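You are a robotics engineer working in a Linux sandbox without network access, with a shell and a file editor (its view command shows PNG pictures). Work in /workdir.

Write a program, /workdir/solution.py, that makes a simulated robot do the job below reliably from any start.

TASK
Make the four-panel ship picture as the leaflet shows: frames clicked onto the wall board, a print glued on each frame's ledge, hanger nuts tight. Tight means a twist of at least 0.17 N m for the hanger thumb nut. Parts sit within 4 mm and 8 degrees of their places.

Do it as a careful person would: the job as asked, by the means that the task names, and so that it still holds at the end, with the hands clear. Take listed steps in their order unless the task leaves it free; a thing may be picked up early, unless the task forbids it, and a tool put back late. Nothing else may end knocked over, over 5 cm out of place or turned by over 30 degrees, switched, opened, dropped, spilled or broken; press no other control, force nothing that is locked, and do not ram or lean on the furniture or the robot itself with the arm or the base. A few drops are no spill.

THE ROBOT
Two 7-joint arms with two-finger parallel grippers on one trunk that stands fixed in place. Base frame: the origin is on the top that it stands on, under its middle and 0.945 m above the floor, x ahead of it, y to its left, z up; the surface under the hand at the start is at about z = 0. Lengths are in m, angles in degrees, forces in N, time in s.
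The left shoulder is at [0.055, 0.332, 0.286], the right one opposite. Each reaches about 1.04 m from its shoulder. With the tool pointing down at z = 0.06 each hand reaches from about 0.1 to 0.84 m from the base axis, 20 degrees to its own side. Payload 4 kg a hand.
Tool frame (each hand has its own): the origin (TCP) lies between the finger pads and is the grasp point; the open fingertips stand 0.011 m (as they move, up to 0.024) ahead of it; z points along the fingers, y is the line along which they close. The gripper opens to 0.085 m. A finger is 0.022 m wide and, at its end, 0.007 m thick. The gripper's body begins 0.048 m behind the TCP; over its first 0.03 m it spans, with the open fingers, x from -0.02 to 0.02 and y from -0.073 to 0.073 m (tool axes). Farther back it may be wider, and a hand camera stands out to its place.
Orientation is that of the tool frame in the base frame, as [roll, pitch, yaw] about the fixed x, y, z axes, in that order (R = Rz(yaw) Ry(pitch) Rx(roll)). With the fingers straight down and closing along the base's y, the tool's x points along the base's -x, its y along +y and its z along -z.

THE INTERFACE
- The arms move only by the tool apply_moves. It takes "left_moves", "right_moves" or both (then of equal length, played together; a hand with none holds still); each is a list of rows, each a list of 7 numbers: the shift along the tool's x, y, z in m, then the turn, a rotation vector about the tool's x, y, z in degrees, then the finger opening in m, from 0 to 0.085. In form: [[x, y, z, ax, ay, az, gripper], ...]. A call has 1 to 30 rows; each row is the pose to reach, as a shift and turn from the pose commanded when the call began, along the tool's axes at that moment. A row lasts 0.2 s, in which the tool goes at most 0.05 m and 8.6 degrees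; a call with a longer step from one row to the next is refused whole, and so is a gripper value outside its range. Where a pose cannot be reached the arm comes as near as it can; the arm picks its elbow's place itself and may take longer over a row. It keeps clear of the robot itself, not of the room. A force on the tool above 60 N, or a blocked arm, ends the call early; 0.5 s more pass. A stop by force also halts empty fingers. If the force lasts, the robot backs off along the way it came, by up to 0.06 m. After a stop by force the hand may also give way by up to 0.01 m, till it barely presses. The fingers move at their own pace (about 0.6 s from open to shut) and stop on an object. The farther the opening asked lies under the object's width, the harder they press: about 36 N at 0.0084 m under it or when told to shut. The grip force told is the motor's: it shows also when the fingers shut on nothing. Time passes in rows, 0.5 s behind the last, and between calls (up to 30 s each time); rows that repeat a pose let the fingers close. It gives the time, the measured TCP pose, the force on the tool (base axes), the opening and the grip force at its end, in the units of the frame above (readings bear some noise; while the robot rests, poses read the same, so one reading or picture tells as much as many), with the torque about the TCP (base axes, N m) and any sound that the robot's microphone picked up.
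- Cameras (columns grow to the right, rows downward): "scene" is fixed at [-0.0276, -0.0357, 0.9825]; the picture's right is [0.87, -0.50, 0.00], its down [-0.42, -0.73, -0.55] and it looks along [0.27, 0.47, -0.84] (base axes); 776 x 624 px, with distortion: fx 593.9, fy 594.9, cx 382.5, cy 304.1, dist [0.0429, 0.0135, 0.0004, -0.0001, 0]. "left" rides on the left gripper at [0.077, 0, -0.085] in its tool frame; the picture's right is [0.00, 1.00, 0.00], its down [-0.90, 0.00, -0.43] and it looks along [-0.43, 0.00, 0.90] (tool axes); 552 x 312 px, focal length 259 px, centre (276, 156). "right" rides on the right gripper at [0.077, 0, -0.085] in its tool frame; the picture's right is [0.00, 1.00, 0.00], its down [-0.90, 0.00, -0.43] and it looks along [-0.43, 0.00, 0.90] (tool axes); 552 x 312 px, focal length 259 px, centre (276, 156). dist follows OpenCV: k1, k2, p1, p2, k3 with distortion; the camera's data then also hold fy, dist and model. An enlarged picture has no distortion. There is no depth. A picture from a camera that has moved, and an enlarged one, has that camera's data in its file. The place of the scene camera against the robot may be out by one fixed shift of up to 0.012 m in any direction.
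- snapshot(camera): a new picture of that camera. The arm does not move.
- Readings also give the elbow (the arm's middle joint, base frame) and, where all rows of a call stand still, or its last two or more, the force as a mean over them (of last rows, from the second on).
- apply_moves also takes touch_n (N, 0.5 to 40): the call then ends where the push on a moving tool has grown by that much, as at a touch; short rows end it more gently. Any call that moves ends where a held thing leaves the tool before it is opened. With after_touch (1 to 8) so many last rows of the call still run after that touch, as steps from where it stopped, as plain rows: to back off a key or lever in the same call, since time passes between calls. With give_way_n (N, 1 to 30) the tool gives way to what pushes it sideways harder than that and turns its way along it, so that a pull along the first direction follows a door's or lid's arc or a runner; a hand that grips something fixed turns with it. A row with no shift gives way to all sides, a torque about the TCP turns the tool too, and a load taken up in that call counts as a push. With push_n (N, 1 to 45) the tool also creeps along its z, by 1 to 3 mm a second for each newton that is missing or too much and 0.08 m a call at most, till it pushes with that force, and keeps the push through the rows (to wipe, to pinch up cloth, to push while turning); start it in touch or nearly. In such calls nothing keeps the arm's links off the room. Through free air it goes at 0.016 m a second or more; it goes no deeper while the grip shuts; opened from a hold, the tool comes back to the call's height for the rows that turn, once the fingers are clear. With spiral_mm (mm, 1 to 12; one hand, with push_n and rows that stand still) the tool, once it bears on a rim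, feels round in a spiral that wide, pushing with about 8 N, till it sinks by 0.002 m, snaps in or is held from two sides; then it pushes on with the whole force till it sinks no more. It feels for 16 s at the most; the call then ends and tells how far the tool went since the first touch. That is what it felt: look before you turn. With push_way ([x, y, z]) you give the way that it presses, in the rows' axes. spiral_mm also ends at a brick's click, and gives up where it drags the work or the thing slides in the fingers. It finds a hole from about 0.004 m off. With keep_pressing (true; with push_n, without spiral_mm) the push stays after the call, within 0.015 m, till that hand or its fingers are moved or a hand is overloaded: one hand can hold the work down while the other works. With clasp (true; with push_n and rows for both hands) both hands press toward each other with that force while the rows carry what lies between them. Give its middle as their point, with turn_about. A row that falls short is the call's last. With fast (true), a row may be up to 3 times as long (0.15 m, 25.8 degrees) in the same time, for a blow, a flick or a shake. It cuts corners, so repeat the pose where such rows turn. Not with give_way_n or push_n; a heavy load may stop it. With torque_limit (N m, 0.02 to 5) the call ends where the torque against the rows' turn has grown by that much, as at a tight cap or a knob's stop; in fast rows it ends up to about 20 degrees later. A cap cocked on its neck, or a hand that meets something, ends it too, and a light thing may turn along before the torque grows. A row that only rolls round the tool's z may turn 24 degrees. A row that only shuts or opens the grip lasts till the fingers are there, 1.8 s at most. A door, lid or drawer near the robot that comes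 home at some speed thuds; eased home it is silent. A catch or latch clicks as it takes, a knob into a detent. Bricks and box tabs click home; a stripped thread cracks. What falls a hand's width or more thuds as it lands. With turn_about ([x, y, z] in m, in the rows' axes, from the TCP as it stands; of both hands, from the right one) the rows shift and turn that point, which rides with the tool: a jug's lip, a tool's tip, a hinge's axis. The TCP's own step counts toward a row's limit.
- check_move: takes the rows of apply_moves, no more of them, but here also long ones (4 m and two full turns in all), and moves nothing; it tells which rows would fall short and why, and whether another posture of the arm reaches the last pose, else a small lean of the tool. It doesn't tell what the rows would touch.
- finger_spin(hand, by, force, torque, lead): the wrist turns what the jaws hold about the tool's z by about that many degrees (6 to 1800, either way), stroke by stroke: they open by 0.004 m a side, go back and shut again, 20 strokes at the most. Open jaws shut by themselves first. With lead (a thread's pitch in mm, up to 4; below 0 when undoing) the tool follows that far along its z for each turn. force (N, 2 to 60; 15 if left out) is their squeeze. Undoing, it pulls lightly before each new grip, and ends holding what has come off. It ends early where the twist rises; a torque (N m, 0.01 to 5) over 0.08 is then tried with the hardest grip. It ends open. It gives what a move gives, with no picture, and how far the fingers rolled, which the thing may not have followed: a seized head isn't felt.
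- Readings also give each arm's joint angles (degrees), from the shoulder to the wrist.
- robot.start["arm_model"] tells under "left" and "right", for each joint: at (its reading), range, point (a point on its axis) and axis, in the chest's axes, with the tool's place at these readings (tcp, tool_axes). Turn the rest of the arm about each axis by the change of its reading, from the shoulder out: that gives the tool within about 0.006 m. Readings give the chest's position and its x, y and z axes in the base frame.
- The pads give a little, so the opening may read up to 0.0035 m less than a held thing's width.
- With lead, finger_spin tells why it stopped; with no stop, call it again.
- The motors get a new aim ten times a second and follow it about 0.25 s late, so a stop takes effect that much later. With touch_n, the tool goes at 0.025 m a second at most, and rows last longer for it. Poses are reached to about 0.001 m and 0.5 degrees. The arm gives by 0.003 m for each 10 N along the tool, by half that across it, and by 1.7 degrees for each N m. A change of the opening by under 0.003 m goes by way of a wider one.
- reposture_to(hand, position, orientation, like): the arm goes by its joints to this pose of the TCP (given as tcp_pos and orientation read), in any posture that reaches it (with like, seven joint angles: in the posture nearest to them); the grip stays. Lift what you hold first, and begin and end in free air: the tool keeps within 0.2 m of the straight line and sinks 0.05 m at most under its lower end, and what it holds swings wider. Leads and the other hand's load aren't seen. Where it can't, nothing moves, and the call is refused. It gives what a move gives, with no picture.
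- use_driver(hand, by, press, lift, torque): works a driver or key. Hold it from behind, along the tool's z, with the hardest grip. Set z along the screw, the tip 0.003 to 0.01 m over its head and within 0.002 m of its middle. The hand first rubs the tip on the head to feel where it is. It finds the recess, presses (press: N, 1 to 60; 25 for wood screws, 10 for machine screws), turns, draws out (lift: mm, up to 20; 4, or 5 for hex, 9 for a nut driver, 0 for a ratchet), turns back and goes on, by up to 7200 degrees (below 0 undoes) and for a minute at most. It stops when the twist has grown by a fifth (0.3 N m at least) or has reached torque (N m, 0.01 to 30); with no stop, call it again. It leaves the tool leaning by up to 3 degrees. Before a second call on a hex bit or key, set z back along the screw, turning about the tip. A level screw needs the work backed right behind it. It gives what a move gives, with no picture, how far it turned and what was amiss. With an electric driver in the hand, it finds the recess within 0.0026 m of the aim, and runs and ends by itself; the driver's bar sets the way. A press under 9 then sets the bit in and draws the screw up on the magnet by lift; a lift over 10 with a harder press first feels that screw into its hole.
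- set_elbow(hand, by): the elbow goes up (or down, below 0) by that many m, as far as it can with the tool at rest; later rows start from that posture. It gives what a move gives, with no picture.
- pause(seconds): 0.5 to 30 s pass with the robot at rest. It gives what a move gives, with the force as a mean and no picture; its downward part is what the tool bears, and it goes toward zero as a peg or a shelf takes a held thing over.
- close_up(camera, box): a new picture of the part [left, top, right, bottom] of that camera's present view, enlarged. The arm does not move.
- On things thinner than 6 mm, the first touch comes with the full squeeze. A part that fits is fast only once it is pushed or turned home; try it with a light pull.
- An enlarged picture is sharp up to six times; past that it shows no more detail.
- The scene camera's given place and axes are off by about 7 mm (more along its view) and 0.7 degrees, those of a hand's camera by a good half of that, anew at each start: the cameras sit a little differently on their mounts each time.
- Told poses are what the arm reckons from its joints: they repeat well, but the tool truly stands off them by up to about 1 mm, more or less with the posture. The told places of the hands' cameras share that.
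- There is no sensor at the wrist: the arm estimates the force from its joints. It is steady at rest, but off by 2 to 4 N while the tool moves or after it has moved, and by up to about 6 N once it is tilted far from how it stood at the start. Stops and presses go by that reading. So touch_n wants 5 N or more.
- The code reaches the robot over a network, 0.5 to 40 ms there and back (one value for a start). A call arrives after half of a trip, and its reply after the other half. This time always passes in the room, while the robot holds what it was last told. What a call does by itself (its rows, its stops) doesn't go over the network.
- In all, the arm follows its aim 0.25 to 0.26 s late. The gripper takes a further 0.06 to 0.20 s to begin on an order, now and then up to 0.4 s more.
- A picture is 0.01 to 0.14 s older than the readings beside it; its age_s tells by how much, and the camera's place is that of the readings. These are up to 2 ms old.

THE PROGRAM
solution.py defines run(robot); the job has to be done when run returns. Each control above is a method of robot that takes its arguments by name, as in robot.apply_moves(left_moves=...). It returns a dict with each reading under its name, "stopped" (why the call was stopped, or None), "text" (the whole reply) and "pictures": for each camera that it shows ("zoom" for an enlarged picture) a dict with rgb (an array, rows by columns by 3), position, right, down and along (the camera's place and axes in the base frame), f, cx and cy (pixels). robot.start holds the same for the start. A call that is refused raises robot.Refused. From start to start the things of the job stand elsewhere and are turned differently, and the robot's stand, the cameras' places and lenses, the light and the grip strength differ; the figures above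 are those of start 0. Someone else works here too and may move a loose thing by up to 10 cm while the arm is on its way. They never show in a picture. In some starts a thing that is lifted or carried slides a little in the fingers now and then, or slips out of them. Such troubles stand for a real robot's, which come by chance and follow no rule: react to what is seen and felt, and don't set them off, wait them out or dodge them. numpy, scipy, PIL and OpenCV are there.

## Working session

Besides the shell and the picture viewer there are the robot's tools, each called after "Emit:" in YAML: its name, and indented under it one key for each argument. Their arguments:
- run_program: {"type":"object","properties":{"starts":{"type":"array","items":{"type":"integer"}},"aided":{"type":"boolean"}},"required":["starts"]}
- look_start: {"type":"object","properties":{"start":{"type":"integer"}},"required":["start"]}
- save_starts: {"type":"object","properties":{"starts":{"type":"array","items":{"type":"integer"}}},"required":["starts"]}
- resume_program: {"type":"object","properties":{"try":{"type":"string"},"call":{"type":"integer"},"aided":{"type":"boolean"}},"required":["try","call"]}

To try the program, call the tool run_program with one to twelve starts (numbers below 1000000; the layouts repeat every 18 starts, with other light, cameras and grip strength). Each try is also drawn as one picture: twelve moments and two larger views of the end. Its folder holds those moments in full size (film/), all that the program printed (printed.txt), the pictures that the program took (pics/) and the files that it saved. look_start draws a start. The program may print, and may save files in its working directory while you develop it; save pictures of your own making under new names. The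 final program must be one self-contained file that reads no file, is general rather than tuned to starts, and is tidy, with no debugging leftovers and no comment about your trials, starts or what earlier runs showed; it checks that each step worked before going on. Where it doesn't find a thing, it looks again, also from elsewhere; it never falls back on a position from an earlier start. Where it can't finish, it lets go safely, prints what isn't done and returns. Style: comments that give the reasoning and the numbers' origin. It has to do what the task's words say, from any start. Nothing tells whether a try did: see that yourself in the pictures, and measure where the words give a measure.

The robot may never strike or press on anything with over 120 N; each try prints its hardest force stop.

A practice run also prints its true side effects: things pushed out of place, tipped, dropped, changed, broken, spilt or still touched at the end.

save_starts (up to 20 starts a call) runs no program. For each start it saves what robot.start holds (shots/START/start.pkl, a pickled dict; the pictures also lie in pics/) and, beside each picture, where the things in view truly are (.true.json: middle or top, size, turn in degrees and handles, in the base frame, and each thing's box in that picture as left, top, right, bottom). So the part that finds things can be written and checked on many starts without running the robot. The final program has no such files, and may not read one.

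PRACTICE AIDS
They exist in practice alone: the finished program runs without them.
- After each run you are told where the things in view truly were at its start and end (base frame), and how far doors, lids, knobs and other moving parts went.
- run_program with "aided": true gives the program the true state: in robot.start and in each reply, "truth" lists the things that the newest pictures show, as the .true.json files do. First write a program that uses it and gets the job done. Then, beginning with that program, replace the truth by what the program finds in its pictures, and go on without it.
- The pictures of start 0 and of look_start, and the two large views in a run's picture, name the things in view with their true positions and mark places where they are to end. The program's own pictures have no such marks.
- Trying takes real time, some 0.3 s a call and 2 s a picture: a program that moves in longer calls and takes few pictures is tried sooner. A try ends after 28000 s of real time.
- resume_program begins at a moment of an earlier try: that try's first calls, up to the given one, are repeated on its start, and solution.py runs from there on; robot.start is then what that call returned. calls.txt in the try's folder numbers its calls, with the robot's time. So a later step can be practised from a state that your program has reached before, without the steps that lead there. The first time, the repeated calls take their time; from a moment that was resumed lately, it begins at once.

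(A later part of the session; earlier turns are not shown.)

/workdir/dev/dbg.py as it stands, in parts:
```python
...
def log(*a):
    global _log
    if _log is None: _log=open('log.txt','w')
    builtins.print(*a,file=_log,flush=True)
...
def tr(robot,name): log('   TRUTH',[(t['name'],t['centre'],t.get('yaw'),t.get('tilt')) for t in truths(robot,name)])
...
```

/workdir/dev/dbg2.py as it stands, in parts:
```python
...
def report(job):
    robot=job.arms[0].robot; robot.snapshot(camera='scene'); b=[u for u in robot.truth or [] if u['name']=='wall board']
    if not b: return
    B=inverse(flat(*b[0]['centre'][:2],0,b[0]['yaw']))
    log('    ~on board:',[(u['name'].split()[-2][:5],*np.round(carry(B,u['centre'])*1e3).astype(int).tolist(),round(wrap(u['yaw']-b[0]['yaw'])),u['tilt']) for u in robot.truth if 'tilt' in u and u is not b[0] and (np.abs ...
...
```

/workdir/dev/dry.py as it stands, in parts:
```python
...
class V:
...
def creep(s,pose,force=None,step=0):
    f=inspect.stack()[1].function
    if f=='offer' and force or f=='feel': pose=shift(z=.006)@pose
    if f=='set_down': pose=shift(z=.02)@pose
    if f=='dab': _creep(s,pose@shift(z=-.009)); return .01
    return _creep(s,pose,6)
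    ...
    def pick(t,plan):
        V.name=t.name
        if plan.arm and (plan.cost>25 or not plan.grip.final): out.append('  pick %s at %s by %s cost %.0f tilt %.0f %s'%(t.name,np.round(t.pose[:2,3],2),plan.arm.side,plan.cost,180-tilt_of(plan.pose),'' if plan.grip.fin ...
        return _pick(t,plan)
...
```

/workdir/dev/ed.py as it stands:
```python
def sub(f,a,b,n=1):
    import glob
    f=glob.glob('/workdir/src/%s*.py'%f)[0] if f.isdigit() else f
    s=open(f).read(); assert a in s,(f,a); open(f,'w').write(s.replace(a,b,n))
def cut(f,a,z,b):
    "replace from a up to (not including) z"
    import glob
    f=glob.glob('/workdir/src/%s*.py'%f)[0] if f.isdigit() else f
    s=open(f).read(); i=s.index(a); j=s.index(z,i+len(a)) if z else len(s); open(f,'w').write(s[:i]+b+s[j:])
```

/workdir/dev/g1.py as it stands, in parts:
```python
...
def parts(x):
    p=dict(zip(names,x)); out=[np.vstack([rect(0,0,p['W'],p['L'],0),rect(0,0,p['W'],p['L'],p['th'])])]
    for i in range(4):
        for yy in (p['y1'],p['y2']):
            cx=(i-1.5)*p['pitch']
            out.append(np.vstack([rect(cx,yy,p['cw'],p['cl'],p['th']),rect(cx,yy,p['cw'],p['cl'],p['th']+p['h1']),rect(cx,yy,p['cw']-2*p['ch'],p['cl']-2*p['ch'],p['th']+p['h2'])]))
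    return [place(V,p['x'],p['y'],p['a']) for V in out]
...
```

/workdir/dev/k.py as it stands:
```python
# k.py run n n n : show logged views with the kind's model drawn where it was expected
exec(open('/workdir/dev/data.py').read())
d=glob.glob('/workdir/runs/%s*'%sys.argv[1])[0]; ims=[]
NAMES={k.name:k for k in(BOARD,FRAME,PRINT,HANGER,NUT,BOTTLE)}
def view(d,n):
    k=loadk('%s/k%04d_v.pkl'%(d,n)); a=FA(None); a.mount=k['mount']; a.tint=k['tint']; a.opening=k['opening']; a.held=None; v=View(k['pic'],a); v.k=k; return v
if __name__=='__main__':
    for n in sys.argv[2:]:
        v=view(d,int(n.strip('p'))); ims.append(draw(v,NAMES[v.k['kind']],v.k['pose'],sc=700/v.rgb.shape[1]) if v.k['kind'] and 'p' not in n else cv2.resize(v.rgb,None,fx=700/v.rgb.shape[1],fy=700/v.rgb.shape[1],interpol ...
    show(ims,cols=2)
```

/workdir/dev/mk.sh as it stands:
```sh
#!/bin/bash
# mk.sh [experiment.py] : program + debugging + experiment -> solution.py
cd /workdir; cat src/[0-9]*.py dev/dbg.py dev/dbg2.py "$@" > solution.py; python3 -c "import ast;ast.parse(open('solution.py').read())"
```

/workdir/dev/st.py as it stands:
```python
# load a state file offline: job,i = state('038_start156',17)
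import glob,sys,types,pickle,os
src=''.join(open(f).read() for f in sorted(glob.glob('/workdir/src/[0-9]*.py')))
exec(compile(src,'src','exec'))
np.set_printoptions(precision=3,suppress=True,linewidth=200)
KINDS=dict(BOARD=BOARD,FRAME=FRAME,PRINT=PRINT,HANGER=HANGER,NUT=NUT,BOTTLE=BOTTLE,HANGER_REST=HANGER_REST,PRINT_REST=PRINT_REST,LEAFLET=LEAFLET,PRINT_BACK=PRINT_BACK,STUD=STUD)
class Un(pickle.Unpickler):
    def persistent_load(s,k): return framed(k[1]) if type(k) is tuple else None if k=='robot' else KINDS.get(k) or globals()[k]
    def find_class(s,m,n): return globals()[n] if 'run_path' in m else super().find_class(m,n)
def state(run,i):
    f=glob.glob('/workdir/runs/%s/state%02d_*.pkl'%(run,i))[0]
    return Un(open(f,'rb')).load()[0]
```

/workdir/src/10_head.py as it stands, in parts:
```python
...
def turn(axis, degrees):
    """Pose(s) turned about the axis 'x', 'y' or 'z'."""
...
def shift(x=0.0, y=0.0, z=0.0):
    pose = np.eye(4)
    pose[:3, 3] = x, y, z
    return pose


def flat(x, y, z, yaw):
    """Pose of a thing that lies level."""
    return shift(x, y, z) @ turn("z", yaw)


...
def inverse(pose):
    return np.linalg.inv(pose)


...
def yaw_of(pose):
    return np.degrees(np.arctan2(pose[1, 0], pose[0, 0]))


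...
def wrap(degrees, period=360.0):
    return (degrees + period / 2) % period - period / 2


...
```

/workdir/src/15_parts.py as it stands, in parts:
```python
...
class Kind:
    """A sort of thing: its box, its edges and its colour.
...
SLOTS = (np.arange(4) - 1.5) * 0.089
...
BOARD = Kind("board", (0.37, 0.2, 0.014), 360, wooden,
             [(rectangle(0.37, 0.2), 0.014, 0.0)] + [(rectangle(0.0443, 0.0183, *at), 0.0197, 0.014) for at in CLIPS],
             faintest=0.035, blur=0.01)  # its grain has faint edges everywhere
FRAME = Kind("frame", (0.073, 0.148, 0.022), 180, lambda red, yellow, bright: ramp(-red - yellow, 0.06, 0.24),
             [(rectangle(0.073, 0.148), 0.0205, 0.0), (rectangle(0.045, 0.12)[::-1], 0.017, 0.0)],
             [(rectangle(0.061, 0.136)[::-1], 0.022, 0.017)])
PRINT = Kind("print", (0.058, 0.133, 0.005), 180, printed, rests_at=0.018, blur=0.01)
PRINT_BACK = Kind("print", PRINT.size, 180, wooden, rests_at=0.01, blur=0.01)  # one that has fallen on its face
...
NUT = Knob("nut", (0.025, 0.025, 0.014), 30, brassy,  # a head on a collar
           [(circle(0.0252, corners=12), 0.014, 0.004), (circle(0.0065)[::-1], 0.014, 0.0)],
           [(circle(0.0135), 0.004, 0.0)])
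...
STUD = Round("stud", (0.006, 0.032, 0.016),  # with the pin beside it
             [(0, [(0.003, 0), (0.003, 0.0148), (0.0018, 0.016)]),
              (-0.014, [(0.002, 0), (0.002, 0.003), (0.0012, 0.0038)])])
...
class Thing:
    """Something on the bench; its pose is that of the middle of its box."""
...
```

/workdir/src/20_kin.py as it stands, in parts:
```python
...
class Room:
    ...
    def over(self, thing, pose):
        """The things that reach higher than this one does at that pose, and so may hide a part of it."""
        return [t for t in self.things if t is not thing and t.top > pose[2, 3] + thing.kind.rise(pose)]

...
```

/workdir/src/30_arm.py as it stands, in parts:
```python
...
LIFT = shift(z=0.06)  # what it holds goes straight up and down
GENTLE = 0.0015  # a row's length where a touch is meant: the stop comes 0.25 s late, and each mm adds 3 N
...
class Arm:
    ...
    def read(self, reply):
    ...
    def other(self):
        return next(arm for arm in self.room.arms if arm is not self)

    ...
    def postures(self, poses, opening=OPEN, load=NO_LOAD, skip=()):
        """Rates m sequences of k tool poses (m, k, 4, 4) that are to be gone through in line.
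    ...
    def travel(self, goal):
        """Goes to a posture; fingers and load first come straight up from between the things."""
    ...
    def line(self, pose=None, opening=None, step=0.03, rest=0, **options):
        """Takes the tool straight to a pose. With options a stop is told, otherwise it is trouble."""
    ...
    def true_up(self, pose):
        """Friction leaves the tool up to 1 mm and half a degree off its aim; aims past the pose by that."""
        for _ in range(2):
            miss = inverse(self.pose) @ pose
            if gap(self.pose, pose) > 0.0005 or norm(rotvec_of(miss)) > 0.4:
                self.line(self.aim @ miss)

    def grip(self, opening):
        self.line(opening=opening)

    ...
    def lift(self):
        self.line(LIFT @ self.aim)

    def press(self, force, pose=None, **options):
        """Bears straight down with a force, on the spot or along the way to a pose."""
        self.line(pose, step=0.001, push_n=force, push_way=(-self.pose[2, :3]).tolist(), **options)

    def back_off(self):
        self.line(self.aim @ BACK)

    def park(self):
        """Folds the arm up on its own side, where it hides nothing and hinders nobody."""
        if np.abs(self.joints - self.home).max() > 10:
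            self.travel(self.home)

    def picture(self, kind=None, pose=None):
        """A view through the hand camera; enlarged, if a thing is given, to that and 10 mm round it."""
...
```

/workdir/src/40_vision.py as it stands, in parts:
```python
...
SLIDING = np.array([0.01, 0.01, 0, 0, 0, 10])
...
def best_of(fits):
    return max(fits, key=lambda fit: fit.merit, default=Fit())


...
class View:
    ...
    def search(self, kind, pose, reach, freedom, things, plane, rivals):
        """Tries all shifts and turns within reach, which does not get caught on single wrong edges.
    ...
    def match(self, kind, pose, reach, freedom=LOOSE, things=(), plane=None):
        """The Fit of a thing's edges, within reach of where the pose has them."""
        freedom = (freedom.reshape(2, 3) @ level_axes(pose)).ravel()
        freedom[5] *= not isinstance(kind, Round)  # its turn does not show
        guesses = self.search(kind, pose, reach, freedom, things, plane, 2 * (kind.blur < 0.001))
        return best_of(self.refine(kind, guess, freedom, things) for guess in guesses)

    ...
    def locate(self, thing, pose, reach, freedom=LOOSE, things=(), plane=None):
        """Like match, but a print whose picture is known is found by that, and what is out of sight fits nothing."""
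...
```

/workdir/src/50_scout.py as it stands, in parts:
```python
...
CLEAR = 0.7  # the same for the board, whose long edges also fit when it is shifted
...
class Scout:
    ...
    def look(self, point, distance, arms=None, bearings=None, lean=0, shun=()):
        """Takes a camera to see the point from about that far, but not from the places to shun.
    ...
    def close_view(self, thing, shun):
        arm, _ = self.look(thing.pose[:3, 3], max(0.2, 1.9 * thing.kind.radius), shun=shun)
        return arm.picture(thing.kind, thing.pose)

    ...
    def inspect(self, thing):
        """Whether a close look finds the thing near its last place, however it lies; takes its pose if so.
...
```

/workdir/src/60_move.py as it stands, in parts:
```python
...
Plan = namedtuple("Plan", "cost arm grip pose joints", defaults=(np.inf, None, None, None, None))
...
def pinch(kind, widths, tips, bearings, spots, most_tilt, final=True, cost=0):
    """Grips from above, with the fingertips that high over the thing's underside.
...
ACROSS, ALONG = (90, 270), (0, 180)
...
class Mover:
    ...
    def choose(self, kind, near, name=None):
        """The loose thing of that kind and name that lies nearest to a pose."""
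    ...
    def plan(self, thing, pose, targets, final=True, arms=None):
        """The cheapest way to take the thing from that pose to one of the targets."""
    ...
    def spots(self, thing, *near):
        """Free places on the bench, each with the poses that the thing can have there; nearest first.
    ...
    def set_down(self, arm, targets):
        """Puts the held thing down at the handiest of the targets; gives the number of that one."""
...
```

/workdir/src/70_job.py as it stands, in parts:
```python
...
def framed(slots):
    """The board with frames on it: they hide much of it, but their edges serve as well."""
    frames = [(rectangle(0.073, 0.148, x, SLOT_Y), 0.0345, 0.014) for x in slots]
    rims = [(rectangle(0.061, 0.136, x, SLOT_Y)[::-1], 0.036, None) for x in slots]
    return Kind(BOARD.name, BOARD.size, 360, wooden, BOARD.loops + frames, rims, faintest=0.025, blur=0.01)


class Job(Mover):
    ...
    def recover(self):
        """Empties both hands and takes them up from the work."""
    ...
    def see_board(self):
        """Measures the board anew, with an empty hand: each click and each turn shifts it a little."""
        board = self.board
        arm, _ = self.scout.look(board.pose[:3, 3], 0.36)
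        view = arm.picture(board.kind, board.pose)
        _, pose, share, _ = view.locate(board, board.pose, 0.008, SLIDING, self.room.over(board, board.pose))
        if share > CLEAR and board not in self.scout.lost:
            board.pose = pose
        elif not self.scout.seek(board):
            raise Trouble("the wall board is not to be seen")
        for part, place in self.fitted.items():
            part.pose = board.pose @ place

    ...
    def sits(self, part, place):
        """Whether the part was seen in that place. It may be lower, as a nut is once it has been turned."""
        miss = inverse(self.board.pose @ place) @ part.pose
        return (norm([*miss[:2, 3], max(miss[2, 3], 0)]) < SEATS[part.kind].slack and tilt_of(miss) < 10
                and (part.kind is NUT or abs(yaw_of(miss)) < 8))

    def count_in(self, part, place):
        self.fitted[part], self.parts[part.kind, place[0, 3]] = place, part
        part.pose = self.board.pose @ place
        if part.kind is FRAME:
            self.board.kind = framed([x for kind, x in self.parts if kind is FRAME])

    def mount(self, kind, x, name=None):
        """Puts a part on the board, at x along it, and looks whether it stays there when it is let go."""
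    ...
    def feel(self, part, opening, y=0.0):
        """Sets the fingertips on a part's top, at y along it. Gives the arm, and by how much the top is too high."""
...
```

```bash
cd /workdir; python3 - <<'E'
exec(open('dev/ed.py').read())
sub('40',"guesses = self.search(kind, pose, reach, freedom, things, plane, 2 * (kind.blur < 0.001))","guesses = self.search(kind, pose, reach, freedom, things, plane, 2)")
sub('70',"""        _, pose, share, _ = view.locate(board, board.pose, 0.008, SLIDING, self.room.over(board, board.pose))
        if share > CLEAR""","""        over = self.room.over(board, board.pose)
        _, pose, share, _ = best_of(view.locate(board, board.pose, reach, SLIDING, over) for reach in (0.003, 0.008))
        if share > CLEAR""")
sub('15',"""PRINT = Kind("print", (0.058""","""# On the board, the clips hide the foot of a frame's window.
MOUNTED_FRAME = Kind("frame", FRAME.size, 180, None, [FRAME.loops[0], (*FRAME.loops[1][:2], None)], FRAME.discs[1:])
PRINT = Kind("print", (0.058""")
sub('70',"""        part.pose = self.board.pose @ place
        if part.kind is FRAME:
            self.board.kind = framed([x for kind, x in self.parts if kind is FRAME])
""","""        part.pose = self.board.pose @ place
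        if part.kind is FRAME:
            part.kind = MOUNTED_FRAME
            self.board.kind = framed([x for kind, x in self.parts if kind is FRAME])
""")
E
cat > dev/t_board_v.py <<'E'
def KK(slots): return framed(slots) if slots else BOARD
def near(v,g,th,slots):
    k=KK(slots); x=best_of(v.locate(Thing(k,g),g,r,SLIDING,th) for r in(.003,.008)); return x.pose,x.share
V=[near]
E
time OMP_NUM_THREADS=1 python3 dev/t_board.py; grep -n "FRAME\b" src/*.py | grep -v "^src/15"
```

```text
near rms [1.07, 0.99, 0.35] max [3.44 3.   1.24] bad 0 of 517 share [0.73 0.76 0.8  0.89]
src/50_scout.py:10:TILTS = {FRAME: (10, 22), PRINT: (10, 22), HANGER: (18, 36), NUT: (20, 40, 65, 90),
src/50_scout.py:112:        for kind, count in ((PRINT, 4), (FRAME, 4), (BOTTLE, 1), (HANGER, 2), (NUT, 2)):
src/50_scout.py:120:        large = [t for t in self.room.things if t.kind in (BOARD, PRINT, FRAME)]
src/60_move.py:48:    FRAME: [pinch(FRAME, (0.073, 0.082, 0.0), 0.011, ACROSS, (0, 0.02, -0.02), 36),
src/60_move.py:49:            pinch(FRAME, (0.014, 0.04, 0.0), 0.004, ALONG, (0.067, -0.067), 24, False)],
src/70_job.py:11:    FRAME: Seat(SLOT_Y, 0.025, (0, 180), 0.014, 0.012, 18, 0),
src/70_job.py:52:        steps += [("click on frame %d" % (i + 1), self.mount, FRAME, x) for i, x in enumerate(SLOTS)]
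src/70_job.py:131:        mark = {FRAME: self.board, PRINT: self.parts.get((FRAME, x)), HANGER: stud, NUT: self.parts.get((HANGER, x))}[kind]
src/70_job.py:169:            return "snap" in arm.text if part.kind is FRAME else arm.pose[2, 3] - tool[2, 3] < 0.0028
src/70_job.py:195:        if part.kind is FRAME:
src/70_job.py:196:            part.kind = MOUNTED_FRAME
src/70_job.py:197:            self.board.kind = framed([x for kind, x in self.parts if kind is FRAME])
src/70_job.py:212:            if kind is FRAME:
src/70_job.py:216:            if kind is not FRAME and not (self.scout.inspect(part) and self.sits(part, places[0])):
src/70_job.py:260:                self.ease_in(part, self.parts[FRAME, x])
src/70_job.py:273:        view = arm.picture(FRAME, frame.pose)
src/70_job.py:429:        if arm.picture(FRAME, frame).dabs(frame) < 2:  # the bottle hides the others
real	0m41.989s
user	1m21.687s
sys	0m1.359s
```

```bash
cd /workdir; python3 - <<'E'
exec(open('dev/ed.py').read())
sub('15','FRAME.size, 180, None, [FRAME.loops[0], (*FRAME.loops[1][:2], None)], FRAME.discs[1:])','FRAME.size, 180, FRAME.colour,\n                     [FRAME.loops[0], (*FRAME.loops[1][:2], None)], FRAME.discs[1:])')
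sub('70',"""            if kind is FRAME:
                self.count_in(part, places[0])
            arm.back_off()
            part.pose = self.board.pose @ places[0]
            if kind is not FRAME and not (self.scout.inspect(part) and self.sits(part, places[0])):
""","""            if kind is FRAME:  # its click has told that it sits
                self.count_in(part, places[0])
                arm.back_off()
                return
            arm.back_off()
            part.pose = self.board.pose @ places[0]
            if not (self.scout.inspect(part) and self.sits(part, places[0])):
""")
sub('70',"""        view = arm.picture(FRAME, frame.pose)
        lies""","""        view = arm.picture(frame.kind, frame.pose)
        lies""")
for f in('dev/dbg2.py','dev/st.py'): sub(f,'STUD=STUD)','STUD=STUD,MOUNTED_FRAME=MOUNTED_FRAME)')
E
cat > dev/x40.py <<'E'

_cwd=os.getcwd(); _S=int(_cwd.split('start')[-1]) if 'start' in _cwd else -1
def misfit(self,part,frame):
        self.see_board()
        seat = part.pose
        arm, _ = self.scout.look(seat[:3, 3], 0.2)
        view = arm.picture(FRAME, frame.pose)
        lies = view.locate(part, seat, 0.005).pose
        middle = view.locate(frame, frame.pose, 0.003, SLIDING, [Thing(PRINT, lies @ shift(z=0.002))]).pose
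        error = flat(*middle[:2, 3], 0, yaw_of(seat) + wrap(yaw_of(middle) - yaw_of(seat), 180)) @ inverse(
            flat(*lies[:2, 3], 0, yaw_of(lies)))
        log('    ~misfit',(inverse(seat)@error@seat)[:2,3]*1e3,yaw_of(error)); return seat,lies,error
def over(self,tools,opening,extra):
        plans=[]
        for arm in self.arms:
            costs, joints = arm.postures(np.stack([LIFT @ tools, tools], 1), opening, skip=[self.board, *self.fitted, arm.other])
            costs += extra + arm.other.cost_of_parking
            plans.append(Plan(costs.min(), arm, None, tools[costs.argmin()], joints[costs.argmin()]))
        cost, arm, _, tool, joints = min(plans, key=lambda plan: plan.cost)
        arm.other.park(); arm.travel(joints); arm.line(shift(z=0.012) @ tool, opening); return arm,tool
def expA(job,part,frame):
    seat,lies,error=misfit(job,part,frame); end=-np.sign((inverse(seat)@error@seat)[1,3]); at=flat(*lies[:2,3],seat[2,3],yaw_of(lies))
    g=pinch(PRINT,(0.,)*3,.0058,ALONG,(end*(.0665+.007+.004),),36); arm,tool=over(job,at@g.poses,0.,g.costs)
    arm.creep(tool); arm.true_up(tool); goal=error@shift(*(-end*.005*seat[:3,1]))@tool
    for k in range(1,7): arm.line(tool+(goal-tool)*k/6*(np.arange(4)==3),step=.001)
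    arm.lift()
def expB(job,part,frame,lift):
    seat,lies,error=misfit(job,part,frame); end=-np.sign((inverse(seat)@error@seat)[1,3]); at=flat(*lies[:2,3],seat[2,3],yaw_of(lies))
    g=pinch(PRINT,(.058,.066,.054),.0052,ACROSS,(end*.05,),36); arm,tool=over(job,at@g.poses,.066,g.costs)
    arm.creep(tool); arm.grip(.054)
    for z in np.arange(.003,lift+1e-4,.003): arm.line(shift(z=z)@tool,step=.001)
    report(job)
    arm.line(shift(z=lift)@error@tool,step=.001); arm.creep(error@tool,6,GENTLE); arm.grip(.064); arm.lift()
def expC(job,part,frame):
    seat,lies,error=misfit(job,part,frame); end=-np.sign((inverse(seat)@error@seat)[1,3])
    arm,_=job.feel(part,.036,end*.055); arm.press(8,rest=3); goal=error@shift(*(-end*.003*seat[:3,1]))@arm.aim
    arm.press(8,goal); arm.lift()
if _S in(0,54,55):
    MAXPRINT=22; SKIP={15,16,17,18,19,20}
    _bbm=Job.board_by_mark; _done=set()
    def _b(self,arm,kind,x):
        p=_bbm(self,arm,kind,x)
        if kind is PRINT and x not in _done:
            _done.add(x); e=shift(0,[.005,-.005,.006,-.004][list(SLOTS).index(x)])
            log('    ~EXPERIMENT offset',e[:2,3]); p=p@e
        return p
    Job.board_by_mark=_b
    def HOOK(job,i):
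        if i in(8,10,12,14):
            n=(i-8)//2; x=SLOTS[n]; part,frame=job.parts[PRINT,x],job.parts[FRAME,x]; report(job)
            which={0:'BBBB',54:'AbCA',55:'CAbC'}[_S][n]; log('    ~EXPERIMENT',which)
            try: {'A':expA,'C':expC,'B':lambda *a:expB(*a,.012),'b':lambda *a:expB(*a,.003)}[which](job,part,frame)
            except Trouble as e: log('    ~EXPERIMENT failed',e); job.recover()
            report(job); SKIP.add(i)
            for y in(-.038,.038): job.feel(part,.036,y)[0].lift()
            job.arms[0].park()
        if i in(9,11,13): pass

def flip(job,p,lean,falls):
    sp=job.spots(Thing(PRINT,p.pose),job.board.pose)[0][0]; h=lambda a: .0125*np.sin(np.radians(a))+.007*abs(np.cos(np.radians(a)))
    T,F=(np.array([shift(*sp[:2,3],h(l))@turn('z',a)@turn('x',l)@turn('z',r) for a in range(0,360,30) for r in range(0,360,30)]) for l in(lean,falls))
    p.pose=F[job.set_down(job.pick(p,job.plan(p,p.pose,T,False)),T)]; eyes=[]
    for i in range(8 if falls>100 else 1):
        v=job.scout.close_view(p,eyes); eyes.append(v.eye); tr(job.arms[0].robot,'thumb')
    log('    ~EXPERIMENT flipped',lean); job.scout.inspect(p)
if _S in(72,57):  # nut upside down
    MAXPRINT=22; SKIP=set(range(1,15))
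    def HOOK(job,i):
        if i in(17,19):
            p=job.choose(NUT,job.board.pose)
            try:
                flip(job,p,84,90)
                for lean in(150,140,130):
                    try: flip(job,p,lean,180); break
                    except OutOfReach: log('    ~EXPERIMENT no plan',lean)
            except Trouble as e: log('    ~EXPERIMENT failed',e); job.recover()
            p.pose=flat(*p.pose[:2,3],.007,0); p.doubtful=True
E
grep -n "SKIP\|HOOK" dev/dbg2.py; dev/mk.sh dev/x40.py; OMP_NUM_THREADS=1 timeout 500 python3 dev/dry.py "[0]" | tail -5
```

```text
81:        if 'SKIP' in globals() and i in SKIP: i+=1; continue
82:        if 'HOOK' in globals() and HOOK(job,i): return
  bottle [0.381 0.228] moved [0. 0.]
  pick nut at [0.19 0.3 ] by left cost 35 tilt 24 
  turn left cost 22 tilt 0 stroke 150
  pick nut at [0.13 0.24] by right cost 37 tilt 24 
  turn left cost 37 tilt 0 stroke 150
```

```bash
cd /workdir; python3 - <<'E'
exec(open('dev/ed.py').read())
sub('dev/dbg2.py',"        if 'HOOK' in globals() and HOOK(job,i): return\n","        if 'HOOK' in globals() and HOOK(job,i): return\n        if 'SKIP' in globals() and i in SKIP: i+=1; continue\n")
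E
dev/mk.sh dev/x40.py
```

```text
(no output)
```

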